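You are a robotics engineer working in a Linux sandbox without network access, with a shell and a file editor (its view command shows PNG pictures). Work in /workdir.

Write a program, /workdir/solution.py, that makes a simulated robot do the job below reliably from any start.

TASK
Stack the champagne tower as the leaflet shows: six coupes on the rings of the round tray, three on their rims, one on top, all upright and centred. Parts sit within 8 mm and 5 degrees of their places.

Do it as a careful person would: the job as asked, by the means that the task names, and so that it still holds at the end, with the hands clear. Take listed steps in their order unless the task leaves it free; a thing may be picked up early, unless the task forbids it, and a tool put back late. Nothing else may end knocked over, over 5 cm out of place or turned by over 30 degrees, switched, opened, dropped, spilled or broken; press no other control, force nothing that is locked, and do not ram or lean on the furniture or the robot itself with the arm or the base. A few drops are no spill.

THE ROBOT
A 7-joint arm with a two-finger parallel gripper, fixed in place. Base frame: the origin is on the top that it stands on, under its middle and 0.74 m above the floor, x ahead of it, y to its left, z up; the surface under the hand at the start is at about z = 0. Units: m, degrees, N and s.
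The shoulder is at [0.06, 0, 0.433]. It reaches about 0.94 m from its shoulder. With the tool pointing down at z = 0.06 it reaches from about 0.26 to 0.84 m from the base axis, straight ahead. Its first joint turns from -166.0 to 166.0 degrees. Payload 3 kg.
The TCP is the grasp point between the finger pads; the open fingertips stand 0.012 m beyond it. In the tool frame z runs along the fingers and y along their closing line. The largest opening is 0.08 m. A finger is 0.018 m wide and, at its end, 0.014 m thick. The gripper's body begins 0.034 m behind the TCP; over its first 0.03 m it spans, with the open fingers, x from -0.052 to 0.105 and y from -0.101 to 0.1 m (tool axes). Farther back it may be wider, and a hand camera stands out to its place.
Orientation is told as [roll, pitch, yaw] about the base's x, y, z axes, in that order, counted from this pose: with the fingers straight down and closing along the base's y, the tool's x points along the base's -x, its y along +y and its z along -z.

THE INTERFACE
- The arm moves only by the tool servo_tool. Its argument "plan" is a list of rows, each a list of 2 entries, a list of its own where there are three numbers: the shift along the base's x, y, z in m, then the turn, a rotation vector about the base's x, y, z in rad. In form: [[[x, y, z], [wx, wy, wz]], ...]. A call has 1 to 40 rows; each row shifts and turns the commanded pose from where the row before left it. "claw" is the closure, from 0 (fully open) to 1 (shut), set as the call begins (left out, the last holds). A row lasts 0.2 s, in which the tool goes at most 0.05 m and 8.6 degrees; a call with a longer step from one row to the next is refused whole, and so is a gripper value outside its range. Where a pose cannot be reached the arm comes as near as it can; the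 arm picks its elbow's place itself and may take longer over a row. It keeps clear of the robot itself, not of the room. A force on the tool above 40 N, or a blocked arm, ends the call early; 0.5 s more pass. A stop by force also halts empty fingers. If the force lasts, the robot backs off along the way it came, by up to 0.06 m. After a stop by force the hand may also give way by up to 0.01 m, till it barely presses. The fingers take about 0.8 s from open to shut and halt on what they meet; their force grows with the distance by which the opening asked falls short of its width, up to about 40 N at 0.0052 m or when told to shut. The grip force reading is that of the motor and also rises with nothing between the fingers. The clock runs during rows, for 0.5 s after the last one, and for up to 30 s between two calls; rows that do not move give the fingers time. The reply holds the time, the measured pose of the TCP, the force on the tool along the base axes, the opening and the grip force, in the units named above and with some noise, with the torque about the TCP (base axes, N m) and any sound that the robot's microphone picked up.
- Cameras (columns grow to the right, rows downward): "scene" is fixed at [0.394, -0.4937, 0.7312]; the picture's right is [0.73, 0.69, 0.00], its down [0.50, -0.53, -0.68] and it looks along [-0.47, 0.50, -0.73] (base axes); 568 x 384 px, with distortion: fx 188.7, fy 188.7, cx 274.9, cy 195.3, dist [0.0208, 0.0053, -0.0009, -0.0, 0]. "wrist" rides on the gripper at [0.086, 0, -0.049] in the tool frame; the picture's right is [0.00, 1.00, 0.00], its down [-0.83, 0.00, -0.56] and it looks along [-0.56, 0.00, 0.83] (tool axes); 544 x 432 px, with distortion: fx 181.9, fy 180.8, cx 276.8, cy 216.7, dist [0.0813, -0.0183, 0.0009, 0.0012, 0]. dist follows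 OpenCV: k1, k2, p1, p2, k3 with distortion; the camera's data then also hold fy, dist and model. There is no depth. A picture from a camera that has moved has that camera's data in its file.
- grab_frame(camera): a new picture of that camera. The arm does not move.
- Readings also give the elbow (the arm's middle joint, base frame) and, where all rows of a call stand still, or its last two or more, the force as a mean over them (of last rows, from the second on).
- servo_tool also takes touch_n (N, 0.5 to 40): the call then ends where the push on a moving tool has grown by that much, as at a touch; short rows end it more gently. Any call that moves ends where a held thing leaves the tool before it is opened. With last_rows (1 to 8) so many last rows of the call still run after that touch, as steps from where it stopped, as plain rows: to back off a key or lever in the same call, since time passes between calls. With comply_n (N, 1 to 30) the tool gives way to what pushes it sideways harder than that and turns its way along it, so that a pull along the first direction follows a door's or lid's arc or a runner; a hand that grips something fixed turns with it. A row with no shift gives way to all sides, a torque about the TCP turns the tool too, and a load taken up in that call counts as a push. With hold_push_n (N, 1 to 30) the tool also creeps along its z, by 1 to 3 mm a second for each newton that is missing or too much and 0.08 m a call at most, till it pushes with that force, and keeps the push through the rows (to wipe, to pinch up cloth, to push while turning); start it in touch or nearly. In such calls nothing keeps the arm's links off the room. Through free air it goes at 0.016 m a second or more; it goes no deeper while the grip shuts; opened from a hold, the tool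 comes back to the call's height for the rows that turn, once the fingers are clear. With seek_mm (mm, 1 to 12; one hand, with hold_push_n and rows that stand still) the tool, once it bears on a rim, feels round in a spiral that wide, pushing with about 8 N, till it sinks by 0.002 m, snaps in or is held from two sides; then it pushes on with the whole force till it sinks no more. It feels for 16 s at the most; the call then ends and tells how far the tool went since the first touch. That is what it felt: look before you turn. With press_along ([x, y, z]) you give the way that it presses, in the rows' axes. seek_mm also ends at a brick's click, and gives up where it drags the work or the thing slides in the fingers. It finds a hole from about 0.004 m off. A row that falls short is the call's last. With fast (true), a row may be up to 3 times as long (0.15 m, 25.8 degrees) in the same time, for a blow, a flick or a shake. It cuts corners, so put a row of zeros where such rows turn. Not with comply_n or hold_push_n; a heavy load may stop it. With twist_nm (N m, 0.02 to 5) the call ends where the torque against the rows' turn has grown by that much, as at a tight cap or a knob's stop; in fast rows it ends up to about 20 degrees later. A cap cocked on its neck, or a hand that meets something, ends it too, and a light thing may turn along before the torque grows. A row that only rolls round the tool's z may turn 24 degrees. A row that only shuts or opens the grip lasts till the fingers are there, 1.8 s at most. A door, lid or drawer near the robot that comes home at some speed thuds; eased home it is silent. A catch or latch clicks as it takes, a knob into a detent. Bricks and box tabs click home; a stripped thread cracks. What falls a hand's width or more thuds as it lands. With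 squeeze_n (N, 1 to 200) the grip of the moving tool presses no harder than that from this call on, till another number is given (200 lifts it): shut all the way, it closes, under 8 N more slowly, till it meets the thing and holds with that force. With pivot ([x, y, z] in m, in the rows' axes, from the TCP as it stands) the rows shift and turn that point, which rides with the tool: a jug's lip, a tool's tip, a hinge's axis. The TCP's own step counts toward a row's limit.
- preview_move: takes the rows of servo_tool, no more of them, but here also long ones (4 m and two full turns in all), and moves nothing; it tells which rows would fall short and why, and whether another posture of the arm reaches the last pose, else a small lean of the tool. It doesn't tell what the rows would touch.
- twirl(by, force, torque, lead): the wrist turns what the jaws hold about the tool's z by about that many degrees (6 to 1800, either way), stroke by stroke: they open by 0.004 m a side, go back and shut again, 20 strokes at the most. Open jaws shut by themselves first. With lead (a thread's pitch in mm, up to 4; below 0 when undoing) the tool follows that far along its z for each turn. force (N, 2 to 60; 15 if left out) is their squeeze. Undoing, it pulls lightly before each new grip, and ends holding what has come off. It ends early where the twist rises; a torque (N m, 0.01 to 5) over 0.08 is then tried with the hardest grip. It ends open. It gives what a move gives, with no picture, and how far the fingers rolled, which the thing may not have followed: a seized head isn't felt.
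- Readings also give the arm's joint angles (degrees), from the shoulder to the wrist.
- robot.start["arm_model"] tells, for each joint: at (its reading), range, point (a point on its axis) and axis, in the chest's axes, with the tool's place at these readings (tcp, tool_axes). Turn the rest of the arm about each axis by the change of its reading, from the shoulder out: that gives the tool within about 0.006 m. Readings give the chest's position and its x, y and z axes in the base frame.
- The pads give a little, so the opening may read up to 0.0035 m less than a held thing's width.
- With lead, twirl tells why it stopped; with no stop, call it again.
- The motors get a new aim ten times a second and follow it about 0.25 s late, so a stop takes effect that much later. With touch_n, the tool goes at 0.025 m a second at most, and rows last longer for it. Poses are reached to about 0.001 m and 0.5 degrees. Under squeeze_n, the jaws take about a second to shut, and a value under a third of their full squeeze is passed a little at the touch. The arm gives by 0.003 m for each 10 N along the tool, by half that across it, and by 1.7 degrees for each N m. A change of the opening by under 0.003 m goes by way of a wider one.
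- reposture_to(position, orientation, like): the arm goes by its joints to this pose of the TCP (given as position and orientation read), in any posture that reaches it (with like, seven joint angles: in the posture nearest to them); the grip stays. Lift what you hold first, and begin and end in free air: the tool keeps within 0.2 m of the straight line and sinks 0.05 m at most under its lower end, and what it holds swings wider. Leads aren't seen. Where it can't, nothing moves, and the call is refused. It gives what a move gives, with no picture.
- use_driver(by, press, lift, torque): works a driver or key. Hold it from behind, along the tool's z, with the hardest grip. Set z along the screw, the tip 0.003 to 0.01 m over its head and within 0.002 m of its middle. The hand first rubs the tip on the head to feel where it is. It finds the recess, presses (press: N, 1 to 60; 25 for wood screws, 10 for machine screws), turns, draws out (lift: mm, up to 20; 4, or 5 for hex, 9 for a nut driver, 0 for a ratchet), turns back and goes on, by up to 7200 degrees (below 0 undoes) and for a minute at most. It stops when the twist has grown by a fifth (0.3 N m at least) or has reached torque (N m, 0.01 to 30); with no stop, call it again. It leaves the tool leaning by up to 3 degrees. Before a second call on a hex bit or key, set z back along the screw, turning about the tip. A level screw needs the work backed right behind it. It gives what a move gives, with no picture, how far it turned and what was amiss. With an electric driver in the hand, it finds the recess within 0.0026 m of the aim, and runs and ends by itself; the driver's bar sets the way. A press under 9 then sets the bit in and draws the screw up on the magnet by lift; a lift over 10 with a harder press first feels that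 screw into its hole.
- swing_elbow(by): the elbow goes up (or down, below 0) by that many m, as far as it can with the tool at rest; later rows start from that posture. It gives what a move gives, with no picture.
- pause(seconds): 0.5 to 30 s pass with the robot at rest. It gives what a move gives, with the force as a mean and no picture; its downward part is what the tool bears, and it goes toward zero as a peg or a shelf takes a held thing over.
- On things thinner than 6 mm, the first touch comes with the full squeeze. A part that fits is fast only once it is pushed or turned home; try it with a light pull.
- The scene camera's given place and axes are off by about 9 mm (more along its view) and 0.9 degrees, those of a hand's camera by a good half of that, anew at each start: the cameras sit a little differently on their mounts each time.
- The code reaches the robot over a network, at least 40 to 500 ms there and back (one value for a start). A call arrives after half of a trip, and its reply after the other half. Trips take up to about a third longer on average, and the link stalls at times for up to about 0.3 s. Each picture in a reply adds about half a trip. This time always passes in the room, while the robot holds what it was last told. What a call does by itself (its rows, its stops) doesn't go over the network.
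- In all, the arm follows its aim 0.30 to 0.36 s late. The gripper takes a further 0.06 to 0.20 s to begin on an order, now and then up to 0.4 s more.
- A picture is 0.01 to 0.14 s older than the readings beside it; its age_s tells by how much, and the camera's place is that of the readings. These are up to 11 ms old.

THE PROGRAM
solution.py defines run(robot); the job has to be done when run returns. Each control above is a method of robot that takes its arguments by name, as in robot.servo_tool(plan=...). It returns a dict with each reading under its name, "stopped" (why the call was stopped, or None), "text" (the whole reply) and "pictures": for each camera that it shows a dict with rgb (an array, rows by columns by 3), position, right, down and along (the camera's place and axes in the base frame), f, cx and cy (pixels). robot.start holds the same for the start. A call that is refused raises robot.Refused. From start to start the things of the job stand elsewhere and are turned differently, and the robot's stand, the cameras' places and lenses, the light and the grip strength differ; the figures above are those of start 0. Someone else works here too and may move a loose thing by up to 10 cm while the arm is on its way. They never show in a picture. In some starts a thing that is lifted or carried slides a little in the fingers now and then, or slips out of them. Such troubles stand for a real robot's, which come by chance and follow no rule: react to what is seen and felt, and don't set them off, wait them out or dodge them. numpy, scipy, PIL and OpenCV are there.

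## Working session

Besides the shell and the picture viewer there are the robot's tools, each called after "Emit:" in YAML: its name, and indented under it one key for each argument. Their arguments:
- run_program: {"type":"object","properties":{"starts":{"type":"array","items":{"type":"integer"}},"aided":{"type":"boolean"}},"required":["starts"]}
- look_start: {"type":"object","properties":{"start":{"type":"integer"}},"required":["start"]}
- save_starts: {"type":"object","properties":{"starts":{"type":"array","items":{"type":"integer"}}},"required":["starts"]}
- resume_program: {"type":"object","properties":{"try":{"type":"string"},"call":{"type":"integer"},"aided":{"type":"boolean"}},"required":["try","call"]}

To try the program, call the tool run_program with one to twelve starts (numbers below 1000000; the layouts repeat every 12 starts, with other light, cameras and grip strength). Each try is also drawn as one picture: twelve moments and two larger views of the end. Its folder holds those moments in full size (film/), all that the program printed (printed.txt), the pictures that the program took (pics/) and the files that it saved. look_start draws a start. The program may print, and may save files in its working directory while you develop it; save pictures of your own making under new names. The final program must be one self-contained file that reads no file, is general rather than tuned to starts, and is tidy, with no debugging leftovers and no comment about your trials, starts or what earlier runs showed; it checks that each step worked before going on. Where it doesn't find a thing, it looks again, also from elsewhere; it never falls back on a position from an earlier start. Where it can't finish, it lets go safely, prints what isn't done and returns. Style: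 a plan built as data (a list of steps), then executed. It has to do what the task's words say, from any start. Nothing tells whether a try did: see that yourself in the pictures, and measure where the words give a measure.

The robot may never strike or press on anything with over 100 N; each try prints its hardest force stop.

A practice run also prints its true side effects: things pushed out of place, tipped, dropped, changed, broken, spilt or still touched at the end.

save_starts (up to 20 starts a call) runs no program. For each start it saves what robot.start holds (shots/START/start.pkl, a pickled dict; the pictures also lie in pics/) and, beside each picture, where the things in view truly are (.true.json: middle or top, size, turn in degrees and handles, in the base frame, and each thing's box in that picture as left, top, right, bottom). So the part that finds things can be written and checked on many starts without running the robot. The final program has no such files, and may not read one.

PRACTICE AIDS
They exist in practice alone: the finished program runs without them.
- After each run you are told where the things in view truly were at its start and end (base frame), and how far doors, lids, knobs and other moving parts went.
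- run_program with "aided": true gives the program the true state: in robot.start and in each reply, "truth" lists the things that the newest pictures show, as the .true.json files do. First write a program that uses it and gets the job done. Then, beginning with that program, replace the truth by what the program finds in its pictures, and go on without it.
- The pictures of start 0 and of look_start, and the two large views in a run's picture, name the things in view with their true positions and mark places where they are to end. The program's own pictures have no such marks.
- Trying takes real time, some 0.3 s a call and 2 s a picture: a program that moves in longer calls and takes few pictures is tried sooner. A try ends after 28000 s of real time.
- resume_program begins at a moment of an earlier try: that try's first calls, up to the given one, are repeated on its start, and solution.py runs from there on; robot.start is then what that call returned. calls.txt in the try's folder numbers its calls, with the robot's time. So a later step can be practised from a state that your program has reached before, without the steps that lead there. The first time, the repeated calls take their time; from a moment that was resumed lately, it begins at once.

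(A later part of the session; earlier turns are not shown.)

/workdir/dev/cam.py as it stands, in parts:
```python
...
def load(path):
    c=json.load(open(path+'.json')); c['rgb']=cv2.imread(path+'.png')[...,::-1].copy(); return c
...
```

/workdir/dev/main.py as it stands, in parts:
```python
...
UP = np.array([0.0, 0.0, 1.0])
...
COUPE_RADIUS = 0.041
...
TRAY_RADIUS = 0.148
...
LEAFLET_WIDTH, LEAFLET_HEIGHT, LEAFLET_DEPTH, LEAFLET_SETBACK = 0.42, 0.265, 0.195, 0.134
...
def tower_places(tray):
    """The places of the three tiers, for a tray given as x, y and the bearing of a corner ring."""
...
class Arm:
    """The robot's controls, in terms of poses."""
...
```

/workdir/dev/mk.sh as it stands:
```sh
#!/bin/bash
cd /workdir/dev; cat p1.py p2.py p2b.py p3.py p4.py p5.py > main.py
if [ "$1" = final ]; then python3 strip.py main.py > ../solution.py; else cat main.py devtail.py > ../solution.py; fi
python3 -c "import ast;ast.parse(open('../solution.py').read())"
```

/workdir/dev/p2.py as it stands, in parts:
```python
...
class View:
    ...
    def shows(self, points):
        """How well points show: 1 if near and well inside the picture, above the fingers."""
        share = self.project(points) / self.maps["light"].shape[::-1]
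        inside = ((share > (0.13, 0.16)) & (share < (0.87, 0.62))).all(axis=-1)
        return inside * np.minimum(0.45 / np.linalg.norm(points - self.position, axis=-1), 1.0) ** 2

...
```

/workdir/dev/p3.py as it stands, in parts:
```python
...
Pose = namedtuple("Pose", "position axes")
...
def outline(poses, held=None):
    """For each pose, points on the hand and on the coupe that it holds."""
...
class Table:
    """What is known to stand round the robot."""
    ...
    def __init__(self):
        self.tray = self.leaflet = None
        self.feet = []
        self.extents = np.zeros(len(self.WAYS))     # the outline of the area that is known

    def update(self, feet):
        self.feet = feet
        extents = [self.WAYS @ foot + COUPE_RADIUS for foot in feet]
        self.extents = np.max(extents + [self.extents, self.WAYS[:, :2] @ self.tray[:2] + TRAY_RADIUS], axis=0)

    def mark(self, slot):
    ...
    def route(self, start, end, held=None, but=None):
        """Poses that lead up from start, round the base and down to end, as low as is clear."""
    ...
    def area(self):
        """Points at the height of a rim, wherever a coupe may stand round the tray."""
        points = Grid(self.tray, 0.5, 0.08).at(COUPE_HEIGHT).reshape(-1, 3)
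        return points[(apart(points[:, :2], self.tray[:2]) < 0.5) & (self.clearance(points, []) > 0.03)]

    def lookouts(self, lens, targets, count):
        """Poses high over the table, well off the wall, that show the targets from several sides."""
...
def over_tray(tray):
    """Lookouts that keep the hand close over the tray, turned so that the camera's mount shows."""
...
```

```bash
cd /workdir/dev; python3 - <<'E'
s=open('p3.py').read()
s=s.replace('''        self.feet = []
        self.extents = np.zeros(len(self.WAYS))     # the outline of the area that is known

    def update(self, feet):
        self.feet = feet
        extents = [self.WAYS @ foot + COUPE_RADIUS for foot in feet]
        self.extents = np.max(extents + [self.extents, self.WAYS[:, :2] @ self.tray[:2] + TRAY_RADIUS], axis=0)
''','''        self.feet, self.ever_seen = [], []
        self.extents = np.inf       # the outline of the area with the coupes, beyond which other things stand

    def update(self, feet):
        self.feet, self.ever_seen = feet, self.ever_seen + feet
        extents = [self.WAYS @ foot + COUPE_RADIUS for foot in self.ever_seen]
        self.extents = np.max(extents + [self.WAYS[:, :2] @ self.tray[:2] + TRAY_RADIUS], axis=0)
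''')
open('p3.py','w').write(s)
E
./mk.sh; cat t4.py | head -30; cat > lay.py <<'E'
import pickle,json,glob,numpy as np
def layout(s):
    """true tray(x,y,corner bearing), coupe feet, leaflet(edge,into), others, start"""
    st=pickle.load(open(f'../shots/{s}/start.pkl','rb')); T={}
    for f in glob.glob(f'../shots/{s}/pics/*.true.json'):
        for t in json.load(open(f))['things']: T[tuple(t['centre'])]=t
    for k in (s+12,):
        for f in glob.glob(f'../runs/006_start{k}/snap*.pkl'):
            for t in pickle.load(open(f,'rb'))[0].get('truth',[]):
                if 'coupe' not in t['name']: T[tuple(t['centre'])]=t
    T=list(T.values()); tr=[t for t in T if 'tray' in t['name']][0]
    lf=[t for t in T if t['name']=='leaflet']
    feet=[np.array(t['centre'])*[1,1,0] for t in T if 'coupe' in t['name']]
    if lf:
        a=np.radians(lf[0]['yaw']+90); into=np.array([np.cos(a),np.sin(a),0]); leaf=(np.array(lf[0]['centre'])*[1,1,0]-0.0965*into,into)
    else: leaf=None
    return np.array([*tr['centre'][:2],(tr['yaw']-90)%120]),feet,leaf,[t for t in T if t['name'] not in('leaflet','tower tray','champagne coupe')],st
E
cat > t8.py <<'E'
import main,time
from main import *
from lay import layout
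main.note=lambda *a:0
np.set_printoptions(precision=2,suppress=True,linewidth=170)
class R: pass
for s in range(12):
    tray,feet,leaf,oth,st=layout(s)
    if leaf is None: print(s,'no leaflet'); continue
    r=R(); r.start=st; arm=Arm(r); T=Table()
    def gap(way): 
        P=Pose(np.array([p.position for p in way]),np.array([p.axes for p in way])); return (LEAFLET_DEPTH-(outline(P)-leaf[0])@leaf[1]).min()
    cur=arm.pose; g=[]; sh=[]
    for p in over_tray(tray):
        g.append(gap(T.route(cur,p))); cur=p
        sh.append(arm.lens.shows((np.vstack(tower_places(tray)[0])-p.position)@p.axes).mean())
    T.tray,T.leaflet=tray,leaf; t=time.time()
    L=T.lookouts(arm.lens,T.area(),4); t=time.time()-t
    seen=sum((arm.lens.shows((np.array(feet)+0.09*UP-p.position)@p.axes)>0)*1 for p in over_tray(tray))
    seen2=sum((arm.lens.shows((np.array(feet)+0.09*UP-p.position)@p.axes)>0)*1 for p in L)
    g2=[]
    for p in L: g2.append(gap(T.route(cur,p))); cur=p
    tg=np.array(feet[:4]+list(np.vstack(tower_places(tray))))+0.09*UP
    L3=T.lookouts(arm.lens,tg,4); seen3=sum((arm.lens.shows((tg-p.position)@p.axes)>0)*1 for p in L3)
    print(s,np.array(g),np.array(sh),seen,seen2,np.array(g2),seen3,round(t,2))
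E
python3 t8.py
```

```text
import pickle,time,json,sys
exec(open('p1.py').read()+open('p2.py').read()+open('p2b.py').read()+open('p3.py').read())
np.set_printoptions(precision=3,suppress=True,linewidth=170)
def truth(s):
    t={}
    for c in ('scene','wrist'):
        for th in json.load(open(f'../shots/{s}/pics/000_{c}.true.json'))['things']: t[(th['name'],tuple(th['centre']))]=th
    T=[x for x in t.values() if 'tray' in x['name']][0]
    L={-90:(0.582,-0.04),180:(0.46,-0.582),-135:(0.737,-0.086)}; k=min(L,key=lambda a:abs(wrap(a-T['yaw']))); into=heading(k+90.)
    return Table(np.array([*T['centre'][:2],(T['yaw']-90)%120]),[np.array([*x['centre'][:2],0]) for x in t.values() if 'coupe' in x['name']],(np.array([*L[k],0])-into*.0965,into))
if __name__=='__main__':
  for s in range(12):
    tb=truth(s); out=[]; t0=time.time()
    for tier,pl in enumerate(tower_places(tb.tray)):
        for i in np.argsort(apart(pl,SHOULDER)):
            c,t=tb.transfers((tier,i))[0]
            a=pinch_pose(t.coupe,t.grip,t.pick_bearing);b=pinch_pose(tb.place((tier,i)),t.grip,t.set_bearing)
            held=held_in(a,t.coupe)
            r=tb.route(raised(a,.03),raised(b,.112 if tier<2 else .03),held,t.coupe)
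            out.append('%.1f/%d/%.2f'%(c,t.grip.lean*t.grip.side,r[3].position[2]))
            tb.loose=[f for f in tb.loose if f is not t.coupe]; tb.stacked[(tier,i)]=tb.place((tier,i))
    print(s,' '.join(out),round(time.time()-t0,1))
0 [0.14 0.21 0.14 0.14 0.21] [0.83 0.87 0.95 0.87 0.96] [2 4 3 2 2 2 4 3 2 3] [2 2 2 2 2 3 3 3 3 3] [0.2  0.29 0.13 0.12] [4 4 3 4 4 4 4 4 4 4 4 4 4 3] 0.03
1 [0.35 0.34 0.2  0.14 0.14] [0.85 0.85 0.95 0.85 0.97] [4 3 1 3 1 3 4 4 0 0] [3 3 2 3 2 2 2 2 2 2] [0.31 0.25 0.25 0.41] [4 4 4 4 4 4 4 4 4 4 4 4 4 4] 0.03
2 [0.18 0.34 0.21 0.15 0.15] [0.85 0.85 0.95 0.85 0.97] [3 3 1 1 1 4 4 4 0 0] [3 2 1 2 2 2 2 2 2 1] [0.28 0.28 0.35 0.35] [4 4 4 4 4 4 4 4 4 4 4 4 4 4] 0.04
3 [0.05 0.33 0.2  0.14 0.14] [0.85 0.86 0.96 0.86 0.97] [4 3 1 1 1 3 4 4 1 0] [3 2 1 2 3 1 2 2 2 2] [0.26 0.28 0.35 0.35] [4 4 4 4 4 4 4 4 4 4 4 4 4 4] 0.03
4 [0.34 0.33 0.2  0.14 0.14] [0.85 0.85 0.95 0.85 0.97] [3 2 1 1 0 3 4 4 1 1] [4 2 2 3 1 1 3 3 1 2] [0.13 0.13 0.32 0.49] [4 4 4 4 4 4 4 4 4 4 4 4 4 4] 0.03
5 no leaflet
6 [0.26 0.34 0.2  0.15 0.15] [0.85 0.85 0.95 0.85 0.97] [3 3 1 1 0 4 5 4 0 1] [3 3 1 3 2 2 2 2 1 1] [0.26 0.26 0.33 0.33] [4 4 4 4 4 4 4 4 4 4 4 4 4 4] 0.03
7 [0.15 0.21 0.16 0.16 0.22] [0.83 0.86 0.95 0.86 0.96] [2 4 3 1 2 3 3 3 2 2] [3 3 3 2 2 2 2 2 2 2] [0.2  0.18 0.13 0.17] [4 4 4 4 4 4 4 4 4 4 4 4 4 3] 0.03
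8 [0.16 0.35 0.22 0.15 0.15] [0.85 0.85 0.95 0.85 0.97] [3 1 1 1 0 4 4 4 1 1] [2 1 2 2 1 2 3 3 2 2] [0.2  0.2  0.34 0.43] [4 4 4 4 4 4 4 4 4 4 4 4 4 4] 0.03
9 [0.13 0.34 0.21 0.15 0.15] [0.85 0.85 0.95 0.85 0.97] [3 3 1 1 1 4 5 4 0 1] [3 2 2 3 1 2 2 2 2 2] [0.29 0.22 0.22 0.45] [4 4 4 4 4 4 4 4 4 4 4 4 4 4] 0.03
10 [0.35 0.34 0.2  0.15 0.15] [0.85 0.85 0.95 0.85 0.97] [3 3 1 1 1 3 5 4 0 0] [2 3 2 2 1 2 2 1 2 1] [0.3  0.27 0.27 0.27] [4 4 4 4 4 4 4 4 4 4 4 4 4 4] 0.03
11 [0.11 0.2  0.14 0.14 0.22] [0.83 0.86 0.95 0.86 0.97] [2 4 3 1 1 4 3 3 3 3] [2 2 2 2 2 3 3 3 3 3] [0.22 0.27 0.13 0.13] [4 4 4 4 4 4 4 4 4 4 4 4 4 3] 0.04
```

Emit:
run_program:
  starts: [2,0,3,5]
  aided: true

```text
start 2: the program ran to its end; ended at 515 s after 288 calls; force stops 0; side effects: none; picture: runs/010_start2/film.png
truly, at the start (base frame, m): tower tray middle [0.463, -0.306, 0.008], turned -175.0 degrees; champagne coupe middle [0.698, -0.154, 0.045], turned 170.0 degrees; champagne coupe middle [0.683, -0.315, 0.045], turned 174.0 degrees; champagne coupe middle [0.691, -0.42, 0.045], turned 177.0 degrees; champagne coupe middle [0.828, -0.201, 0.045], turned 161.0 degrees; champagne coupe middle [0.81, -0.325, 0.045], turned -159.0 degrees; champagne coupe middle [0.231, -0.194, 0.045], turned 178.0 degrees; champagne coupe middle [0.229, -0.304, 0.045], turned -169.0 degrees; champagne coupe middle [0.235, -0.43, 0.045], turned 180.0 degrees; champagne coupe middle [0.109, -0.273, 0.045], turned 177.0 degrees; champagne coupe middle [0.107, -0.446, 0.045], turned 157.0 degrees; leaflet middle [0.46, -0.582, 0.133], turned 180.0 degrees
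truly, at the end (base frame, m): tower tray middle [0.463, -0.306, 0.008], turned -175.0 degrees; champagne coupe middle [0.418, -0.285, 0.05], turned 142.0 degrees; champagne coupe middle [0.454, -0.208, 0.05], turned -140.0 degrees; champagne coupe middle [0.381, -0.362, 0.05], turned 48.0 degrees; champagne coupe middle [0.421, -0.335, 0.14], turned -162.0 degrees; champagne coupe middle [0.463, -0.307, 0.23], turned -99.0 degrees; champagne coupe middle [0.552, -0.348, 0.05], turned -123.0 degrees; champagne coupe middle [0.504, -0.279, 0.05], turned 177.0 degrees; champagne coupe middle [0.467, -0.355, 0.05], turned 75.0 degrees; champagne coupe middle [0.459, -0.256, 0.14], turned -93.0 degrees; champagne coupe middle [0.509, -0.327, 0.14], turned -180.0 degrees
Setback: a coupe of the tower is off its mark
The tower stands.

start 0: the program ran to its end; ended at 680 s after 339 calls; force stops 0; side effects: none; picture: runs/010_start0/film.png
truly, at the start (base frame, m): tower tray middle [0.299, -0.039, 0.008], turned -84.0 degrees; champagne coupe middle [0.226, 0.185, 0.045], turned -90.0 degrees; champagne coupe middle [0.326, 0.196, 0.045], turned -96.0 degrees; champagne coupe middle [0.43, 0.185, 0.045], turned -90.0 degrees; champagne coupe middle [0.25, 0.311, 0.045], turned -105.0 degrees; champagne coupe middle [0.406, 0.309, 0.045], turned -96.0 degrees; champagne coupe middle [0.155, -0.277, 0.045], turned -89.0 degrees; champagne coupe middle [0.279, -0.27, 0.045], turned -80.0 degrees; champagne coupe middle [0.43, -0.265, 0.045], turned -90.0 degrees; champagne coupe middle [0.226, -0.374, 0.045], turned -90.0 degrees; champagne coupe middle [0.43, -0.372, 0.045], turned -86.0 degrees; leaflet middle [0.582, -0.04, 0.133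], turned -90.0 degrees
truly, at the end (base frame, m): tower tray middle [0.299, -0.039, 0.008], turned -84.0 degrees; champagne coupe middle [0.349, -0.034, 0.05], turned -151.0 degrees; champagne coupe middle [0.278, -0.085, 0.05], turned -87.0 degrees; champagne coupe middle [0.27, -0.001, 0.05], turned -45.0 degrees; champagne coupe middle [0.356, -0.12, 0.05], turned -166.0 degrees; champagne coupe middle [0.299, -0.041, 0.23], turned -80.0 degrees; champagne coupe middle [0.318, 0.006, 0.14], turned -43.0 degrees; champagne coupe middle [0.201, -0.048, 0.05], turned -109.0 degrees; champagne coupe middle [0.34, 0.049, 0.05], turned -130.0 degrees; champagne coupe middle [0.249, -0.044, 0.14], turned -92.0 degrees; champagne coupe middle [0.328, -0.081, 0.14], turned 19.0 degrees
Setback: the arm fell short
Setback: stopped in row 17: the arm was blocked (hand on something outside); the commande
Setback: stopped in row 18: the arm was blocked (hand on something outside); the commande
Setback: stopped in row 17: the arm was blocked (hand on something outside); the commande
Setback: stopped in row 16: the arm was blocked (hand on something outside); the commande
Not done.

start 3: the program ran to its end; ended at 648 s after 323 calls; force stops 0; side effects: none; picture: runs/010_start3/film.png
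truly, at the start (base frame, m): tower tray middle [0.547, 0.103, 0.008], turned -137.0 degrees; champagne coupe middle [0.628, 0.324, 0.045], turned -125.0 degrees; champagne coupe middle [0.711, 0.258, 0.045], turned -135.0 degrees; champagne coupe middle [0.78, 0.193, 0.045], turned -137.0 degrees; champagne coupe middle [0.709, 0.426, 0.045], turned -102.0 degrees; champagne coupe middle [0.835, 0.33, 0.045], turned -113.0 degrees; champagne coupe middle [0.257, 0.048, 0.045], turned -106.0 degrees; champagne coupe middle [0.387, -0.049, 0.045], turned -145.0 degrees; champagne coupe middle [0.461, -0.117, 0.045], turned -135.0 degrees; champagne coupe middle [0.255, -0.116, 0.045], turned -127.0 degrees; champagne coupe middle [0.379, -0.234, 0.045], turned -123.0 degrees; leaflet middle [0.737, -0.086, 0.133], turned -135.0 degrees; gin miniature middle [0.247, -0.339, 0.051], turned -135.0 degrees; gold-rimmed flute middle [0.184, -0.262, 0.072], turned -135.0 degrees; champagne piccolo middle [0.184, -0.403, 0.095], turned -135.0 degrees; gold-rimmed flute middle [0.113, -0.332, 0.072], turned -135.0 degrees
truly, at the end (base frame, m): tower tray middle [0.547, 0.103, 0.008], turned -137.0 degrees; champagne coupe middle [0.562, 0.149, 0.05], turned -59.0 degrees; champagne coupe middle [0.519, 0.009, 0.05], turned -117.0 degrees; champagne coupe middle [0.579, 0.069, 0.05], turned 127.0 degrees; champagne coupe middle [0.512, 0.139, 0.14], turned -79.0 degrees; champagne coupe middle [0.548, 0.102, 0.23], turned 120.0 degrees; champagne coupe middle [0.596, 0.113, 0.14], turned -119.0 degrees; champagne coupe middle [0.499, 0.093, 0.05], turned -100.0 degrees; champagne coupe middle [0.479, 0.174, 0.05], turned -75.0 degrees; champagne coupe middle [0.532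, 0.056, 0.14], turned -144.0 degrees; champagne coupe middle [0.641, 0.127, 0.05], turned -106.0 degrees
Setback: a coupe of the tower is off its mark
Setback: no coupe for the next place is in reach
The tower stands.

start 5: the program ran to its end; ended at 481 s after 282 calls; force stops 0; side effects: none; picture: runs/010_start5/film.png
truly, at the start (base frame, m): tower tray middle [0.467, -0.295, 0.008], turned -179.0 degrees; champagne coupe middle [0.679, -0.188, 0.045], turned -175.0 degrees; champagne coupe middle [0.687, -0.332, 0.045], turned 177.0 degrees; champagne coupe middle [0.685, -0.43, 0.045], turned 180.0 degrees; champagne coupe middle [0.806, -0.218, 0.045], turned -146.0 degrees; champagne coupe middle [0.803, -0.389, 0.045], turned -175.0 degrees; champagne coupe middle [0.215, -0.145, 0.045], turned 164.0 degrees; champagne coupe middle [0.245, -0.326, 0.045], turned 161.0 degrees; champagne coupe middle [0.235, -0.43, 0.045], turned 180.0 degrees; champagne coupe middle [0.112, -0.263, 0.045], turned -175.0 degrees; champagne coupe middle [0.096, -0.371, 0.045], turned 174.0 degrees
truly, at the end (base frame, m): tower tray middle [0.467, -0.295, 0.008], turned -179.0 degrees; champagne coupe middle [0.423, -0.272, 0.05], turned -153.0 degrees; champagne coupe middle [0.383, -0.346, 0.05], turned -124.0 degrees; champagne coupe middle [0.508, -0.27, 0.05], turned 113.0 degrees; champagne coupe middle [0.552, -0.344, 0.05], turned -85.0 degrees; champagne coupe middle [0.466, -0.295, 0.23], turned 72.0 degrees; champagne coupe middle [0.51, -0.32, 0.14], turned 164.0 degrees; champagne coupe middle [0.464, -0.198, 0.05], turned -162.0 degrees; champagne coupe middle [0.469, -0.343, 0.05], turned -172.0 degrees; champagne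 coupe middle [0.423, -0.321, 0.14], turned 133.0 degrees; champagne coupe middle [0.465, -0.246, 0.14], turned -110.0 degrees
Setback: a coupe of the tower is off its mark
The tower stands.
```

```bash
cd /workdir; for d in runs/010_*; do echo == $d; grep -E "TEXT|SETBACK|count|survey|tray|leaflet|search|NEW champagne coupe" $d/log.txt | cut -c1-230 | head -30; done
```

```text
== runs/010_start0
#1 search [ 0.3 -0. 66. ] 0.6582
#11 tray [ 0.3 -0. 65.6] [ 2.5 -2.9 -4.8 -0.2 0. 0.4] [1. 1. 1. 1. 1.] 0.7094
#11 leaflet ([ 0.4889 -0.0396 0. ] [1. 0. 0.])
#11 count (0.91 0.9 0.92 0.92 0.87 0.9 0.86 0.89 0.93 0.83)
#11 survey 10 ((0 1) (0 5) (0 3) (0 0) (0 4) (0 2) (1 1) (1 0) (1 2) (2 0)) ()
#151 tray again [ 0.3 -0. 65.8] [0.0005 0.0003 0.2032] [0.6806 0.5611 0.6722 0.5556]
#151 count (0.95 0.78 0.75 0.82 0.77 0.79 0.76 0.78 0.73 0.8)
#151 survey 10 ((1 1) (1 0) (1 2) (2 0)) ([1.1 0.6] [-2.6 0.7] [ 0.8 -2.8] [-0.6 -1.3] [2.5 0.8] [-1.5 -0.8])
#173  TEXT preview_move would fall short: row 9, 10, 12, 13, 21 (row 9: joint 1, 2 at its end (1 is at the shoulder); short by 0.022 m and 5.0 degrees; another posture of the arm reaches the last pose) (0.2632 -0.0094 0.2285) 0.02
#174  TEXT preview_move would fall short: row 9, 10, 12, 13, 21 (row 9: joint 1, 2 at its end (1 is at the shoulder); short by 0.022 m and 5.0 degrees; another posture of the arm reaches the last pose) (0.2632 -0.0094 0.2285) 0.02
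#175  TEXT preview_move would fall short: row 9, 10, 12, 13, 21 (row 9: joint 1, 2 at its end (1 is at the shoulder); short by 0.023 m and 5.0 degrees; another posture of the arm reaches the last pose) (0.2632 -0.0094 0.2285) 0.02
#176  TEXT preview_move would fall short: row 9, 10, 12, 13, 21 (row 9: joint 1, 2 at its end (1 is at the shoulder); short by 0.023 m and 5.0 degrees; another posture of the arm reaches the last pose) (0.2632 -0.0094 0.2285) 0.02
#177  TEXT preview_move would fall short: row 9, 10, 12, 13, 22 (row 9: joint 1, 2 at its end (1 is at the shoulder); short by 0.022 m and 5.0 degrees; another posture of the arm reaches the last pose) (0.2632 -0.0094 0.2285) 0.02
#178  TEXT preview_move would fall short: row 9, 10, 12, 13, 22 (row 9: joint 1, 2 at its end (1 is at the shoulder); short by 0.023 m and 5.0 degrees; another posture of the arm reaches the last pose) (0.2632 -0.0094 0.2285) 0.02
#179  TEXT preview_move would fall short: row 21, 22 (row 21: the arm would meet the robot's body; short by 0.031 m and 0.0 degrees; another posture of the arm reaches the last pose) (0.2632 -0.0094 0.2285) 0.0221 (-128.9 28 114.9
#180  TEXT preview_move would fall short: row 10, 12, 21 (row 10: joint 1, 2 at its end (1 is at the shoulder); short by 0.097 m and 0.0 degrees; another posture of the arm reaches the last pose) (0.2632 -0.0094 0.2285) 0.0221 (-1
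#239 tray again [ 0.3 -0. 65.5] [ 0.0001 -0.0015 -0.0749] [0.4417 0.4611 0.5667 0.5472]
#239 count (0.87 0.79 0.72 0.63 0.63 0.64 0.54 0.76 0.83 0.79)
#239 survey 10 ((2 0)) ([ 0.7 -1.1] [-2.5 -0. ] [ 0.3 -2.9] [-0.7 -4.5] [ 1.7 -0.4] [-1.4 -2.3] [-0.8 0.9] [-2. -0.3] [ 0.7 -2.5])
#268 tray again [ 0.3 -0. 65.5] [-0.0003 -0.0008 -0.0713] [0.4083 0.4694 0.5611 0.4583]
#268 count (0.67 0.62 0.6 0.57 0.58 0.49 0.75 0.74 0.71)
#269  TEXT servo_tool out of reach, approached as far as the arm can: row 17 (row 17: joint 1, 2 at its end (1 is at the shoulder); short by 0.009 m and 1.0 degrees) (0.1523 -0.3182 0.3813) 0.0225 (-163.9 98.9 117 144.5 -61.4 118.
#271 SETBACK the arm fell short (0.2547 -0.3642 0.3774) 0.0225
#279 tray again [ 0.3 -0. 66. ] [-0.0004 -0.0001 0.4382] [0.425 0.4722 0.5 0.4722]
#279 count (0.67 0.71 0.66 0.5 0.45 0.75 0.66 0.5)
#286  TEXT servo_tool the wrist leant on something, up to 99 N | stops so far: 1 | stopped in row 17: the arm was blocked (hand on something outside); the commanded pose is now the measured one (0.3244 0.281 0.3832) 0.0225 (-42.5 
#286 SETBACK stopped in row 17: the arm was blocked (hand on something outside); the commanded pose is now the measured one (0.3244 0.281 0.3832) 0.0225
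#287  TEXT servo_tool stops so far: 1 (0.2967 -0.2286 0.3801) 0.0225 (-139.4 73.8 111.3 139.7 -45.1 106.6 50.4)
#289  TEXT servo_tool stops so far: 1 (0.3393 -0.1761 0.3799) 0.0225 (-147.3 70.9 112.2 149.4 -37.3 82.4 93.6)
#291  TEXT servo_tool stops so far: 1 (0.3867 -0.0476 0.3811) 0.0225 (-130.8 60.3 126 156.9 -46.6 75.2 98.1)
== runs/010_start2
#1 search [ 0.5 -0.3 96. ] 0.6346
#11 tray [ 0.5 -0.3 94.8] [ 5.6 2.5 -3.1 -0.2 0. -0.1] [0.9944 0.9944 1. 0.9917 1. ] 0.6916
#11 leaflet ([ 0.4542 -0.4877 0. ] [ 0.0175 -0.9998 0. ])
#11 count (0.71 0.71 0.85 0.64 0.6 0.54 0.69 0.76 0.44)
#19 count (0.77 0.71 0.72 0.79 0.84 0.64 0.61 0.65 0.6 0.74)
#19 survey 10 ((0 0) (0 5) (0 1) (0 4) (0 3) (0 2) (1 0) (1 1) (1 2) (2 0)) ()
#150 tray again [ 0.5 -0.3 94.7] [ 0.0002 -0.0016 -0.0952] [0.55 0.6583 0.5667 0.625 ]
#150 count (0.66 0.61 0.65 0.61 0.81 0.74 0.67 0.61 0.68 0.72)
#150 survey 10 ((1 0) (1 1) (1 2) (2 0)) ([-0.5 1.4] [-3. -0.9] [ 2.1 -0.8] [ 0.4 -1.4] [1.3 0.3] [-1.7 0.6])
#220 tray again [ 0.5 -0.3 94.7] [-0.0006 -0.0015 -0.1141] [0.3056 0.2583 0.3333 0.4167]
#220 count (0.75 0.79 0.62 0.41 0.44 0.42 0.72 0.75 0.74)
#228 count (0.76 0.79 0.72 0.54 0.51 0.44 0.5 0.72 0.77 0.74)
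#228 survey 10 ((2 0)) ([-1. 1.4] [-2.7 -0.9] [ 1.3 -0.8] [-0.1 -0.9] [ 1. -1.] [-1.2 -0. ] [0. 1.7] [-2.1 -1.3] [ 2.4 -0.7])
#256 tray again [ 0.5 -0.3 95.1] [0.0013 0.0018 0.3271] [0.3528 0.4472 0.2972 0.3778]
#256 count (0.63 0.51 0.5 0.53 0.42 0.6 0.55 0.59)
#264 count (0.74 0.63 0.56 0.5 0.54 0.4 0.69 0.65 0.65)
#272 count (0.79 0.61 0.54 0.57 0.47 0.54 0.68 0.7 0.64)
#272 survey 9 ((2 0)) ([-1. 1.2] [-2.4 0.1] [ 1.2 -0.5] [ 1. -0.2] [ 0.7 -0.4] [-1.2 0.5] [0.4 1.8] [-2. -0.9] [ 2.1 -0.8])
#272 SETBACK a coupe of the tower is off its mark (0.6309 0.0022 0.3792) 0.0226
#280 tray again [ 0.5 -0.3 95. ] [0.0011 0.0019 0.1841] [0.325 0.2639 0.3444 0.3972]
#280 count (0.74 0.51 0.54 0.42 0.51 0.71 0.54 0.59 0.89)
#288 count (0.73 0.72 0.6 0.54 0.52 0.42 0.73 0.66 0.54 0.88)
#288 survey 10 () ([-0.9 0.9] [-2.4 0.1] [ 1.2 -0.5] [ 0.9 -0.2] [ 0.6 -0.5] [-1.3 0.5] [0.1 1.9] [-2. -0.8] [ 2.2 -0.5] [-0. -0.1])
== runs/010_start3
#1 search [ 0.5 0.1 15. ] 0.6277
#11 tray [ 0.5 0.1 13.5] [ 0.4 -0.7 -14.1 0.3 0.1 0.3] [1. 1. 1. 1. 1.] 0.5933
#11 leaflet ([ 0.6695 -0.0195 0. ] [ 0.7071 -0.7071 0. ])
#11 count (0.93 0.88 0.91 0.91 0.91 0.93 0.87 0.91 0.87 0.66)
#11 survey 10 ((0 3) (0 1) (0 2) (0 5) (0 4) (0 0) (1 1) (1 2) (1 0) (2 0)) ()
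#160 tray again [ 0.5 0.1 13.5] [ 0.001 -0.0008 0.063 ] [0.6417 0.7472 0.6472 0.7611]
#160 count (0.92 0.88 0.94 0.83 0.92 0.89 0.87 0.81 0.84 0.81)
#160 survey 10 ((1 1) (1 2) (1 0) (2 0)) ([0.4 1.3] [-0.3 0.4] [-0.3 -2. ] [-0.2 1.5] [-1.2 1. ] [ 1.5 -0.9])
#239 tray again [ 0.5 0.1 13.6] [-0.0004 -0.0015 0.1756] [0.5444 0.4167 0.525 0.4556]
#239 count (0.86 0.81 0.79 0.73 0.59 0.51 0.53 0.83 0.87 0.88)
#239 survey 10 ((2 0)) ([0.9 1.1] [-0.7 0.5] [-0.4 -1.7] [-0.9 1.8] [-0.3 0.5] [ 1.4 -1. ] [ 3. -1.6] [-1.3 0.1] [-0.8 -0.8])
#267 tray again [ 0.5 0.1 13.4] [ 0.0018 0.0006 -0.0517] [0.6417 0.5194 0.4833 0.4861]
#267 count (0.88 0.77 0.69 0.6 0.59 0.79 0.82 0.67)
#275 count (0.86 0.86 0.74 0.72 0.64 0.61 0.84 0.82 0.77)
#283 count (0.85 0.86 0.78 0.74 0.73 0.61 0.84 0.84 0.8)
#283 survey 9 ((2 0)) ([0.6 1. ] [-0.2 0.8] [ 0.6 -1.6] [0.5 2. ] [-0.6 2.4] [ 1.4 -1.2] [ 3. -1.6] [-1.1 0.1] [-0.6 -0.3])
#283 SETBACK a coupe of the tower is off its mark (0.5573 0.4146 0.3805) 0.0223
#291 tray again [ 0.5 0.1 13.8] [0.0013 0.0005 0.3063] [0.575 0.5417 0.5389 0.5 ]
#291 count (0.87 0.62 0.64 0.65 0.45 0.56 0.82 0.75 0.64)
#299 count (0.88 0.8 0.74 0.59 0.79 0.59 0.82 0.87 0.66)
#307 count (0.89 0.85 0.77 0.7 0.78 0.62 0.87 0.89 0.76)
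#307 survey 9 ((2 0)) ([0.2 1.2] [0. 0.5] [ 0.2 -1.6] [0.3 1.7] [-0.9 0.7] [ 1.4 -1.1] [ 2.8 -1.3] [-1.3 0.3] [-0.4 -0.5])
#307 SETBACK no coupe for the next place is in reach (0.2649 0.2546 0.3816) 0.0223
#315 tray again [ 0.5 0.1 13.4] [ 0.0012 -0.0001 -0.0532] [0.5 0.5361 0.4833 0.5222]
#315 count (0.73 0.6 0.66 0.54 0.56 0.42 0.83 0.64 0.59)
#323 count (0.86 0.78 0.7 0.67 0.67 0.59 0.86 0.85 0.74 0.91)
#323 survey 10 () ([0.4 1.2] [-0.3 0.8] [ 0.3 -1.6] [0.1 1.8] [0.5 3. ] [ 1.8 -1. ] [ 3. -1.3] [-1.1 0.1] [-0.4 -0.4] [ 1.7 -1.2])
== runs/010_start5
#1 search [ 0.5 -0.3 90. ] 0.5794
#7  NEW leaflet (0.46 -0.582 0.133) 0
#11 tray [ 0.5 -0.3 91.1] [-4. -6.1 2.2 -0. 0.2 -0.2] [1. 1. 1. 1. 1.] 0.7229
#11 leaflet ([ 0.4457 -0.4855 0. ] [ 0.0175 -0.9998 0. ])
#11 count (0.92 0.88 0.89 0.85 0.81 0.89 0.91 0.86 0.88 0.77)
#11 survey 10 ((0 0) (0 5) (0 1) (0 4) (0 3) (0 2) (1 0) (1 1) (1 2) (2 0)) ()
#154 tray again [ 0.5 -0.3 91.2] [ 0.0004 -0.0008 0.0993] [0.6833 0.6472 0.6083 0.6528]
#154 count (0.87 0.91 0.91 0.9 0.94 0.92 0.8 0.82 0.76 0.76)
#154 survey 10 ((1 0) (1 1) (1 2) (2 0)) ([-0.2 -0.1] [-0.8 -1.9] [ 2.1 -2.3] [1.4 0.7] [0.7 0.3] [-1.3 -0.8])
#224 tray again [ 0.5 -0.3 90.3] [-0.0009 -0.001 -0.7561] [0.5333 0.3611 0.4694 0.4889]
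#224 count (0.88 0.79 0.83 0.7 0.53 0.51 0.49 0.86 0.88 0.8)
#224 survey 10 ((2 0)) ([-1.4 0.2] [-1.1 -1.8] [ 1.2 -2.6] [ 1.9 -0.5] [ 0.4 -0.5] [-2.2 -0.7] [-0.7 1.2] [-2.2 -1.5] [ 0.4 -1.5])
#250 tray again [ 0.5 -0.3 91.3] [ 0.0019 -0.0001 0.2823] [0.5361 0.5306 0.4833 0.4194]
#250 count (0.65 0.77 0.62 0.48 0.42 0.79 0.79 0.55)
#258 count (0.77 0.8 0.69 0.68 0.69 0.57 0.82 0.85 0.7)
#266 count (0.84 0.78 0.8 0.71 0.67 0.59 0.83 0.9 0.74)
#266 survey 9 ((2 0)) ([-0.4 -0.5] [-0.5 -2. ] [ 1.1 -2.4] [1.4 1.4] [-0. -0.3] [-1.3 -1.4] [-0.1 0.9] [-1.4 -1.6] [ 0.9 -1.9])
#266 SETBACK a coupe of the tower is off its mark (0.4646 -0.0583 0.3807) 0.023
#274 tray again [ 0.5 -0.3 91.4] [ 0.002 -0.0003 0.2998] [0.4861 0.5194 0.4806 0.4139]
#274 count (0.71 0.78 0.61 0.5 0.53 0.77 0.8 0.53)
#282 count (0.85 0.85 0.66 0.57 0.63 0.5 0.77 0.84 0.66 0.9)
#282 survey 10 () ([-0.4 -0.1] [-0.2 -1.8] [ 1.1 -2.2] [1.7 1.2] [0.3 0.1] [-0.8 -0.7] [-0.1 1.1] [-1.2 -1.5] [ 1.2 -1.9] [-0.1 0.4])
```

```bash
cd /workdir; grep -E "PIC wrist|CHOOSE" runs/010_start0/log.txt | awk '/CHOOSE/{print substr($0,1,175); next} {sub(/.*PIC wrist/,""); print}' | awk 'NR<=5 || /CHOOSE/ || NR%3==0' | cut -c1-175 | head -64; grep -E "^#286" runs/010_start0/log.txt | cut -c1-400
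```

```text
 t 4 (0.356 -0.0467 0.3785) (-0.3 0 -8.8) 0.0803 q (-4 -43 -4 165 -4 58 3)
 t 7.5 (0.3426 0.1035 0.3811) (-0.3 17.9 -29.6) 0.0803 q (5 -33 7 156 16 71 33)
 t 11.1 (0.3666 -0.0471 0.3808) (-0.2 24.1 -9.2) 0.0803 q (-2 -23 -5 147 -1 79 2)
 t 14.7 (0.2958 -0.1848 0.378) (0.1 18.1 11.9) 0.0803 q (-11 -35 -18 156 -22 73 -28)
 t 19.8 (0.3562 -0.0468 0.3815) (0.3 12 80.9) 0.0803 q (12 -43 -14 163 -24 63 -67)
#12 CHOOSE (0 1) 0 6.56 ([ 0.2787 -0.2711 0. ] [ 0.2009 -0.0492 0.005 ] (1 32) 75 45) [ 0.3 -45.6 0.1 -11.7 31.5 24.4] [ 0.2 -7.4 0.1 -11.7 31.5 -43.8] 0.1185
 t 45.5 (0.2285 -0.0256 0.1199) (-11 32.1 -50.7) 0.0053 q (-15 11 2 171 18 31 16)
#30 CHOOSE (0 5) 0 1.965 ([0.4299 0.1859 0. ] [0.2702 0.0004 0.005 ] (-1 22) 262.5 307.5) [ 0.4 22. 0.1 10.8 21.6 -25.5] [ 0.2 -7.4 0.1 10.8 21.6 48.9] 0.205
 t 75.1 (0.2945 -0.0283 0.2053) (9 21 41) 0.0043 q (-12 -11 10 170 -8 42 -35)
 t 92.7 (0.2913 -0.0302 0.1399) (8.7 21.2 40.8) 0.0222 q (-14 5 8 169 -21 28 -24)
#52 CHOOSE (0 3) 0 1.384 ([0.3256 0.1965 0. ] [ 0.2785 -0.0845 0.005 ] (-1 12) 300 307.5) [ 0.3 29.8 0.1 10.2 11.8 2.3] [ 0.3 -25.4 0.1 10.2 11.8 65. ] 0.205
 t 107 (0.3447 0.1635 0.1162) (10.2 11.5 31.9) 0.0041 q (0 18 24 158 2 17 -10)
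 t 119.3 (0.3011 -0.1144 0.1026) (10.7 7.7 39.3) 0.0036 q (-30 16 0 166 -19 10 -48)
#74 CHOOSE (0 0) 0 0.9256 ([ 0.4305 -0.2655 0. ] [0.3396 0.05 0.005 ] (1 0) 90 45) [ 0.4 -31.5 0.1 -10. 0. 31.5] [ 0.3 14.1 0.1 -10. 0. -59.1] 0.205
 t 134.5 (0.4303 -0.2299 0.1299) (-9.7 -0.1 -0.1) 0.0224 q (-12 22 -18 149 -17 4 -12)
 t 152.5 (0.3664 0.0781 0.1305) (-9.3 -0.7 -44.9) 0.0047 q (17 12 -4 163 -20 13 78)
#95 CHOOSE (0 4) 0 1.142 ([0.2255 0.1859 0. ] [ 0.3479 -0.0349 0.005 ] (-1 12) 352.5 292.5) [ 0.3 41.6 0.1 10.2 11.8 43. ] [ 0.3 -13.1 0.1 10.2 11.8 37.7] 0.205
 t 188.9 (0.3628 -0.0702 0.2061) (10.5 12 25) 0.0044 q (-40 -4 28 161 4 38 -40)
 t 210.4 (0.3631 -0.0692 0.1368) (10.9 10.8 24.7) 0.0224 q (-43 12 25 160 -10 24 -30)
#120 CHOOSE (0 2) 0 1.156 ([0.2496 0.3113 0. ] [ 0.3561 -0.1197 0.005 ] (-1 0) 307.5 255) [ 0.4 52.9 0.1 10. 0. -15.4] [ 0.3 -28.7 0.1 10. 0. 13.7] 0.205
 t 225.9 (0.2725 0.2831 0.115) (9.6 0.2 37.4) 0.005 q (19 22 25 161 -4 -2 9)
 t 240.9 (0.3458 -0.1575 0.1105) (10.1 -0.1 -15.1) 0.0037 q (-61 20 27 163 7 1 -28)
 t 261.1 (0.4075 -0.2151 0.3794) (-0.2 23.8 28.3) 0.0227 q (-79 -20 53 139 -4 66 -56)
#152 CHOOSE (1 1) 0 2.724 ([ 0.2263 -0.3752 0. ] [ 0.2492 -0.0445 0.095 ] (1 32) 67.5 67.5) [ 0.4 -61.9 0.1 -11.7 31.5 33.2] [ 0.2 -2.4 0.2 -11.7 31.5 -26.3] 0.2055
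 t 296 (0.264 -0.0102 0.2058) (-8.9 32.6 -26.9) 0.0049 q (-123 20 109 167 -20 56 35)
#181 CHOOSE (1 0) 8 1.101 ([ 0.1542 -0.2774 0. ] [0.3195 0.0058 0.095 ] (1 12) 22.5 67.5) [ 0.3 -63.7 0.1 -10.2 11.8 -5.9] [ 0.3 8.6 0.2 -10.2 11.8 -33.2] 0.25
 t 335.5 (0.3343 0.0426 0.2505) (-9.1 11.2 -24.1) 0.0043 q (-99 80 97 161 -69 93 84)
 t 356.6 (0.3338 0.0423 0.2283) (-8.9 11.6 -24.1) 0.022 q (-99 81 92 161 -73 92 84)
#207 CHOOSE (1 2) 0 1.176 ([ 0.4308 -0.3731 0. ] [ 0.3279 -0.0803 0.095 ] (-1 0) 187.5 292.5) [ 0.5 -48.6 0.1 10. 0. -33.9] [ 0.3 -22.2 0.2 10. 0. 44.7] 0.25
 t 373.6 (0.3919 -0.3766 0.1165) (10.1 0.4 -82.7) 0.0035 q (-128 78 68 129 -92 56 81)
 t 388.3 (0.3407 -0.1155 0.1927) (9.5 -0.1 22.2) 0.0034 q (-130 30 88 165 -51 34 -14)
 t 408.5 (0.4716 0.0003 0.3813) (0.4 23.9 -29.8) 0.0228 q (-122 15 119 132 0 75 31)
#240 CHOOSE (2 0) 0 1.412 ([0.4062 0.3102 0. ] [ 0.2989 -0.0396 0.185 ] (-1 12) 277.5 292.5) [ 0.4 37.8 0.1 10.2 11.8 -28.1] [ 0.3 -16.5 0.3 10.2 11.8 41.1] 0.297
 t 441.8 (0.3145 -0.0734 0.2937) (8.9 11.4 24.4) 0.0038 q (-141 52 118 164 -44 72 -3)
 t 458 (0.3164 -0.2069 0.3803) (-0.2 12 -9) 0.0225 q (-149 58 121 149 -45 88 12)
 t 470.3 (0.3691 0.1208 0.3779) (-0.4 0.1 -39.1) 0.0225 q (-120 43 142 159 -28 61 83)
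 t 488.3 (0.3462 -0.1616 0.3814) (0.1 24.4 -89.8) 0.0225 q (-141 79 111 148 -42 87 99)
 t 507.9 (0.2387 -0.3707 0.3824) (-0.2 24.1 -94.5) 0.0225 q (-154 72 104 128 -44 97 72)
 t 530.1 (0.2967 -0.2286 0.3801) (0.1 24.1 -44) 0.0225 q (-139 73 111 139 -45 106 50)
 t 544.1 (0.468 0.0281 0.3787) (0 24.1 63.7) 0.0225 q (-80 57 108 133 -58 103 -9)
 t 562.1 (0.3876 -0.0382 0.3799) (0 24 -6.5) 0.0225 q (-110 56 113 141 -36 95 39)
 t 581.1 (0.3862 -0.0501 0.3804) (0 11.9 -68.8) 0.0225 q (-135 54 124 154 -32 71 87)
 t 596.5 (0.3123 -0.3243 0.3792) (0 12 -111.9) 0.0225 q (-159 51 110 141 -37 71 89)
 t 618.6 (0.3467 -0.1637 0.3802) (-0.2 24 -89.9) 0.0225 q (-152 56 117 151 -26 74 83)
 t 637.8 (0.1508 -0.3195 0.3813) (-0.2 12 -74) 0.0225 q (-163 98 117 144 -61 119 60)
 t 651.9 (0.3014 0.2305 0.3795) (-0.1 12.3 75.8) 0.0225 q (-54 76 116 146 -56 103 21)
 t 675.4 (0.3509 0.1699 0.3774) (0.2 24.1 2.5) 0.0225 q (-74 67 110 142 -38 92 67)
#286  TEXT servo_tool the wrist leant on something, up to 99 N | stops so far: 1 | stopped in row 17: the arm was blocked (hand on something outside); the commanded pose is now the measured one (0.3244 0.281 0.3832) 0.0225 (-42.5 54.7 107.4 131.9 -45.6 101.1 17.1)
#286 SETBACK stopped in row 17: the arm was blocked (hand on something outside); the commanded pose is now the measured one (0.3244 0.281 0.3832) 0.0225
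```

View /workdir/runs/010_start0/film.png

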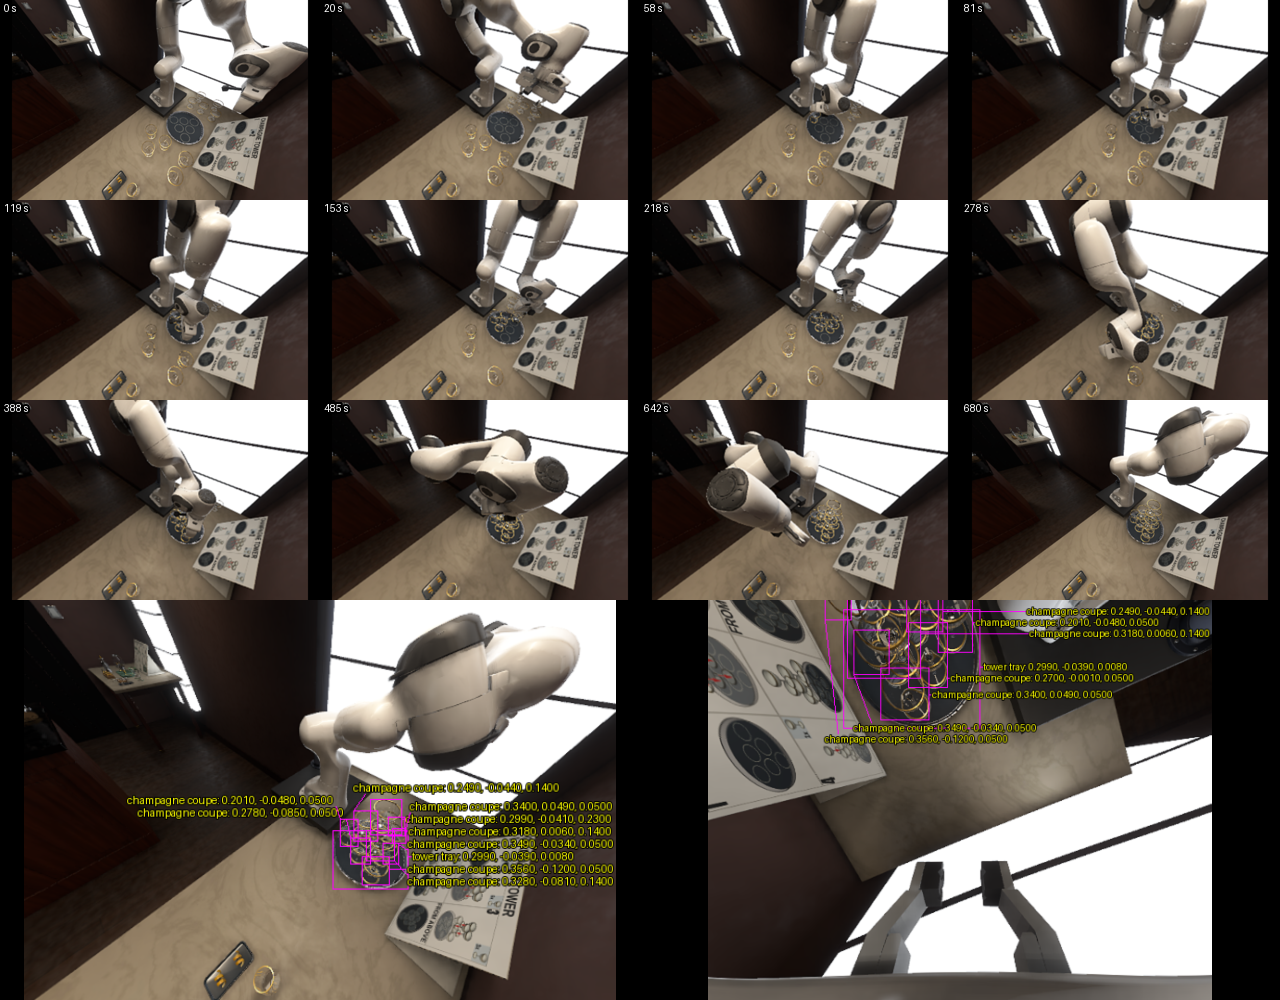

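```bash
cd /workdir
grep -E "^#(14[0-9]|15[0-9]) " runs/010_start0/log.txt | grep PIC | cut -c1-150; cat > solution.py <<'E'
import numpy as np
def run(robot):
    def show(tag,r): print(tag,r["clock"],r["position"],r["orientation"],[int(q) for q in r["joint angles"]],r["elbow"],[l for l in r["text"].split("\n") if ":" not in l or l.startswith("stopped") or "elbow" in l[:30] and not l.startswith("elbow:")])
    r=robot.pause(seconds=0.5); show("now",r)
    r=robot.swing_elbow(by=0.3); show("swing",r)
    r=robot.swing_elbow(by=0.3); show("swing",r)
    r=robot.servo_tool(plan=[[[0,0,0.02],[0,0,0]]]*4); show("up",r)
    q=list(r["joint angles"]); q[0]+=q[2]; q[2]=0
    try:
        r=robot.reposture_to(position=r["position"],orientation=r["orientation"],like=q); show("repost",r); print(r["text"][-400:])
    except robot.Refused as e: print(e)
    r=robot.servo_tool(plan=[[[0,0,0.0],[0,0,0]]]*2); show("still",r)
E
```

```text
#143  PIC wrist t 252.8 (0.3458 -0.1577 0.144) (10.1 -0.1 -15.2) 0.0227 q (-72 12 39 165 12 8 -30)
#145  PIC wrist t 257.5 (0.3395 -0.1732 0.3803) (0 23.8 -1.7) 0.0227 q (-77 -32 48 146 10 76 -40)
#147  PIC wrist t 261.1 (0.4075 -0.2151 0.3794) (-0.2 23.8 28.3) 0.0227 q (-79 -20 53 139 -4 66 -56)
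#149  PIC wrist t 264.6 (0.3848 -0.0436 0.3792) (-0.1 24.2 -7.7) 0.0227 q (-67 -35 55 143 22 84 -23)
#151  PIC wrist t 268.2 (0.3754 0.0931 0.3796) (-0.2 12 -13.8) 0.0227 q (-48 -53 56 150 42 84 -9)
#154  PIC wrist t 278.4 (0.2424 -0.3405 0.1331) (-11.9 31.4 -28.5) 0.0227 q (-101 32 44 137 -56 62 15)
```

Emit:
resume_program:
  try: "runs/010_start0"
  call: 154

```text
start 0: the program ran to its end; ended at 277 s after 6 calls; force stops 2, the hardest at 53 N; side effects: none; picture: runs/011_start0/film.png
truly, at the start (base frame, m): tower tray middle [0.299, -0.039, 0.008], turned -84.0 degrees; champagne coupe middle [0.226, 0.185, 0.045], turned -90.0 degrees; champagne coupe middle [0.326, 0.196, 0.045], turned -96.0 degrees; champagne coupe middle [0.43, 0.185, 0.045], turned -90.0 degrees; champagne coupe middle [0.25, 0.311, 0.045], turned -105.0 degrees; champagne coupe middle [0.406, 0.309, 0.045], turned -96.0 degrees; champagne coupe middle [0.155, -0.277, 0.045], turned -89.0 degrees; champagne coupe middle [0.279, -0.27, 0.045], turned -80.0 degrees; champagne coupe middle [0.43, -0.265, 0.045], turned -90.0 degrees; champagne coupe middle [0.226, -0.374, 0.045], turned -90.0 degrees; champagne coupe middle [0.43, -0.372, 0.045], turned -86.0 degrees; leaflet middle [0.582, -0.04, 0.133], turned -90.0 degrees
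truly, at the end (base frame, m): tower tray middle [0.299, -0.039, 0.008], turned -84.0 degrees; champagne coupe middle [0.349, -0.034, 0.05], turned -151.0 degrees; champagne coupe middle [0.282, -0.082, 0.05], turned -89.0 degrees; champagne coupe middle [0.269, -0.001, 0.05], turned -46.0 degrees; champagne coupe middle [0.3, 0.217, 0.036], turned -157.0 degrees; champagne coupe middle [0.406, 0.309, 0.045], turned -96.0 degrees; champagne coupe middle [0.155, -0.277, 0.045], turned -89.0 degrees; champagne coupe middle [0.201, -0.048, 0.05], turned -109.0 degrees; champagne coupe middle [0.34, 0.048, 0.05], turned -130.0 degrees; champagne coupe middle [0.226, -0.374, 0.045], turned -90.0 degrees; champagne coupe middle [0.43, -0.372, 0.045], turned -86.0 degrees; leaflet middle [0.582, -0.04, 0.133], turned -90.0 degrees
now 270.2 [0.1967, -0.0767, 0.1266] [43.0, 33.8, 53.8] [-31, 19, 9, 161, -18, 53, -41] [0.2208, -0.081, 0.707] []
swing 271.5 [0.1966, -0.0767, 0.1266] [42.9, 33.8, 53.8] [-31, 19, 9, 161, -18, 53, -41] [0.2208, -0.081, 0.707] []
swing 272.7 [0.1966, -0.0767, 0.1266] [43.0, 33.8, 53.8] [-31, 19, 9, 161, -18, 53, -41] [0.2208, -0.081, 0.707] []
up 274.4 [0.1965, -0.074, 0.2068] [42.8, 33.8, 53.8] [-30, -1, 13, 165, -10, 67, -49] [0.1344, -0.0231, 0.7508] []
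repost 276.0 [0.1966, -0.0741, 0.2066] [43.0, 33.8, 53.8] [-30, 0, 13, 165, -10, 67, -49] [0.1332, -0.0246, 0.7483] []
clock: 276.0
position: [0.1966, -0.0741, 0.2066]
orientation: [43.0, 33.8, 53.8]
ft_force: [0.2, 0.3, 0.2]
ft_torque: [0.0, 0.02, 0.03]
width: 0.022
finger_force: 0.0
joint angles: [-30.8, -0.9, 13.2, 165.4, -10.4, 67.7, -49.2]
elbow: [0.1332, -0.0246, 0.7483]
chest position: [0.0, 0.0001, 0.4329]
chest axes: [[1.0, 0.0, 0.0], [0.0, 1.0, 0.0], [0.0, 0.0, 1.0]]
stops so far: 2, the hardest at 53 N
still 277.3 [0.1966, -0.0741, 0.2066] [43.0, 33.8, 53.8] [-30, 0, 13, 165, -10, 67, -49] [0.1332, -0.0246, 0.7483] []
```

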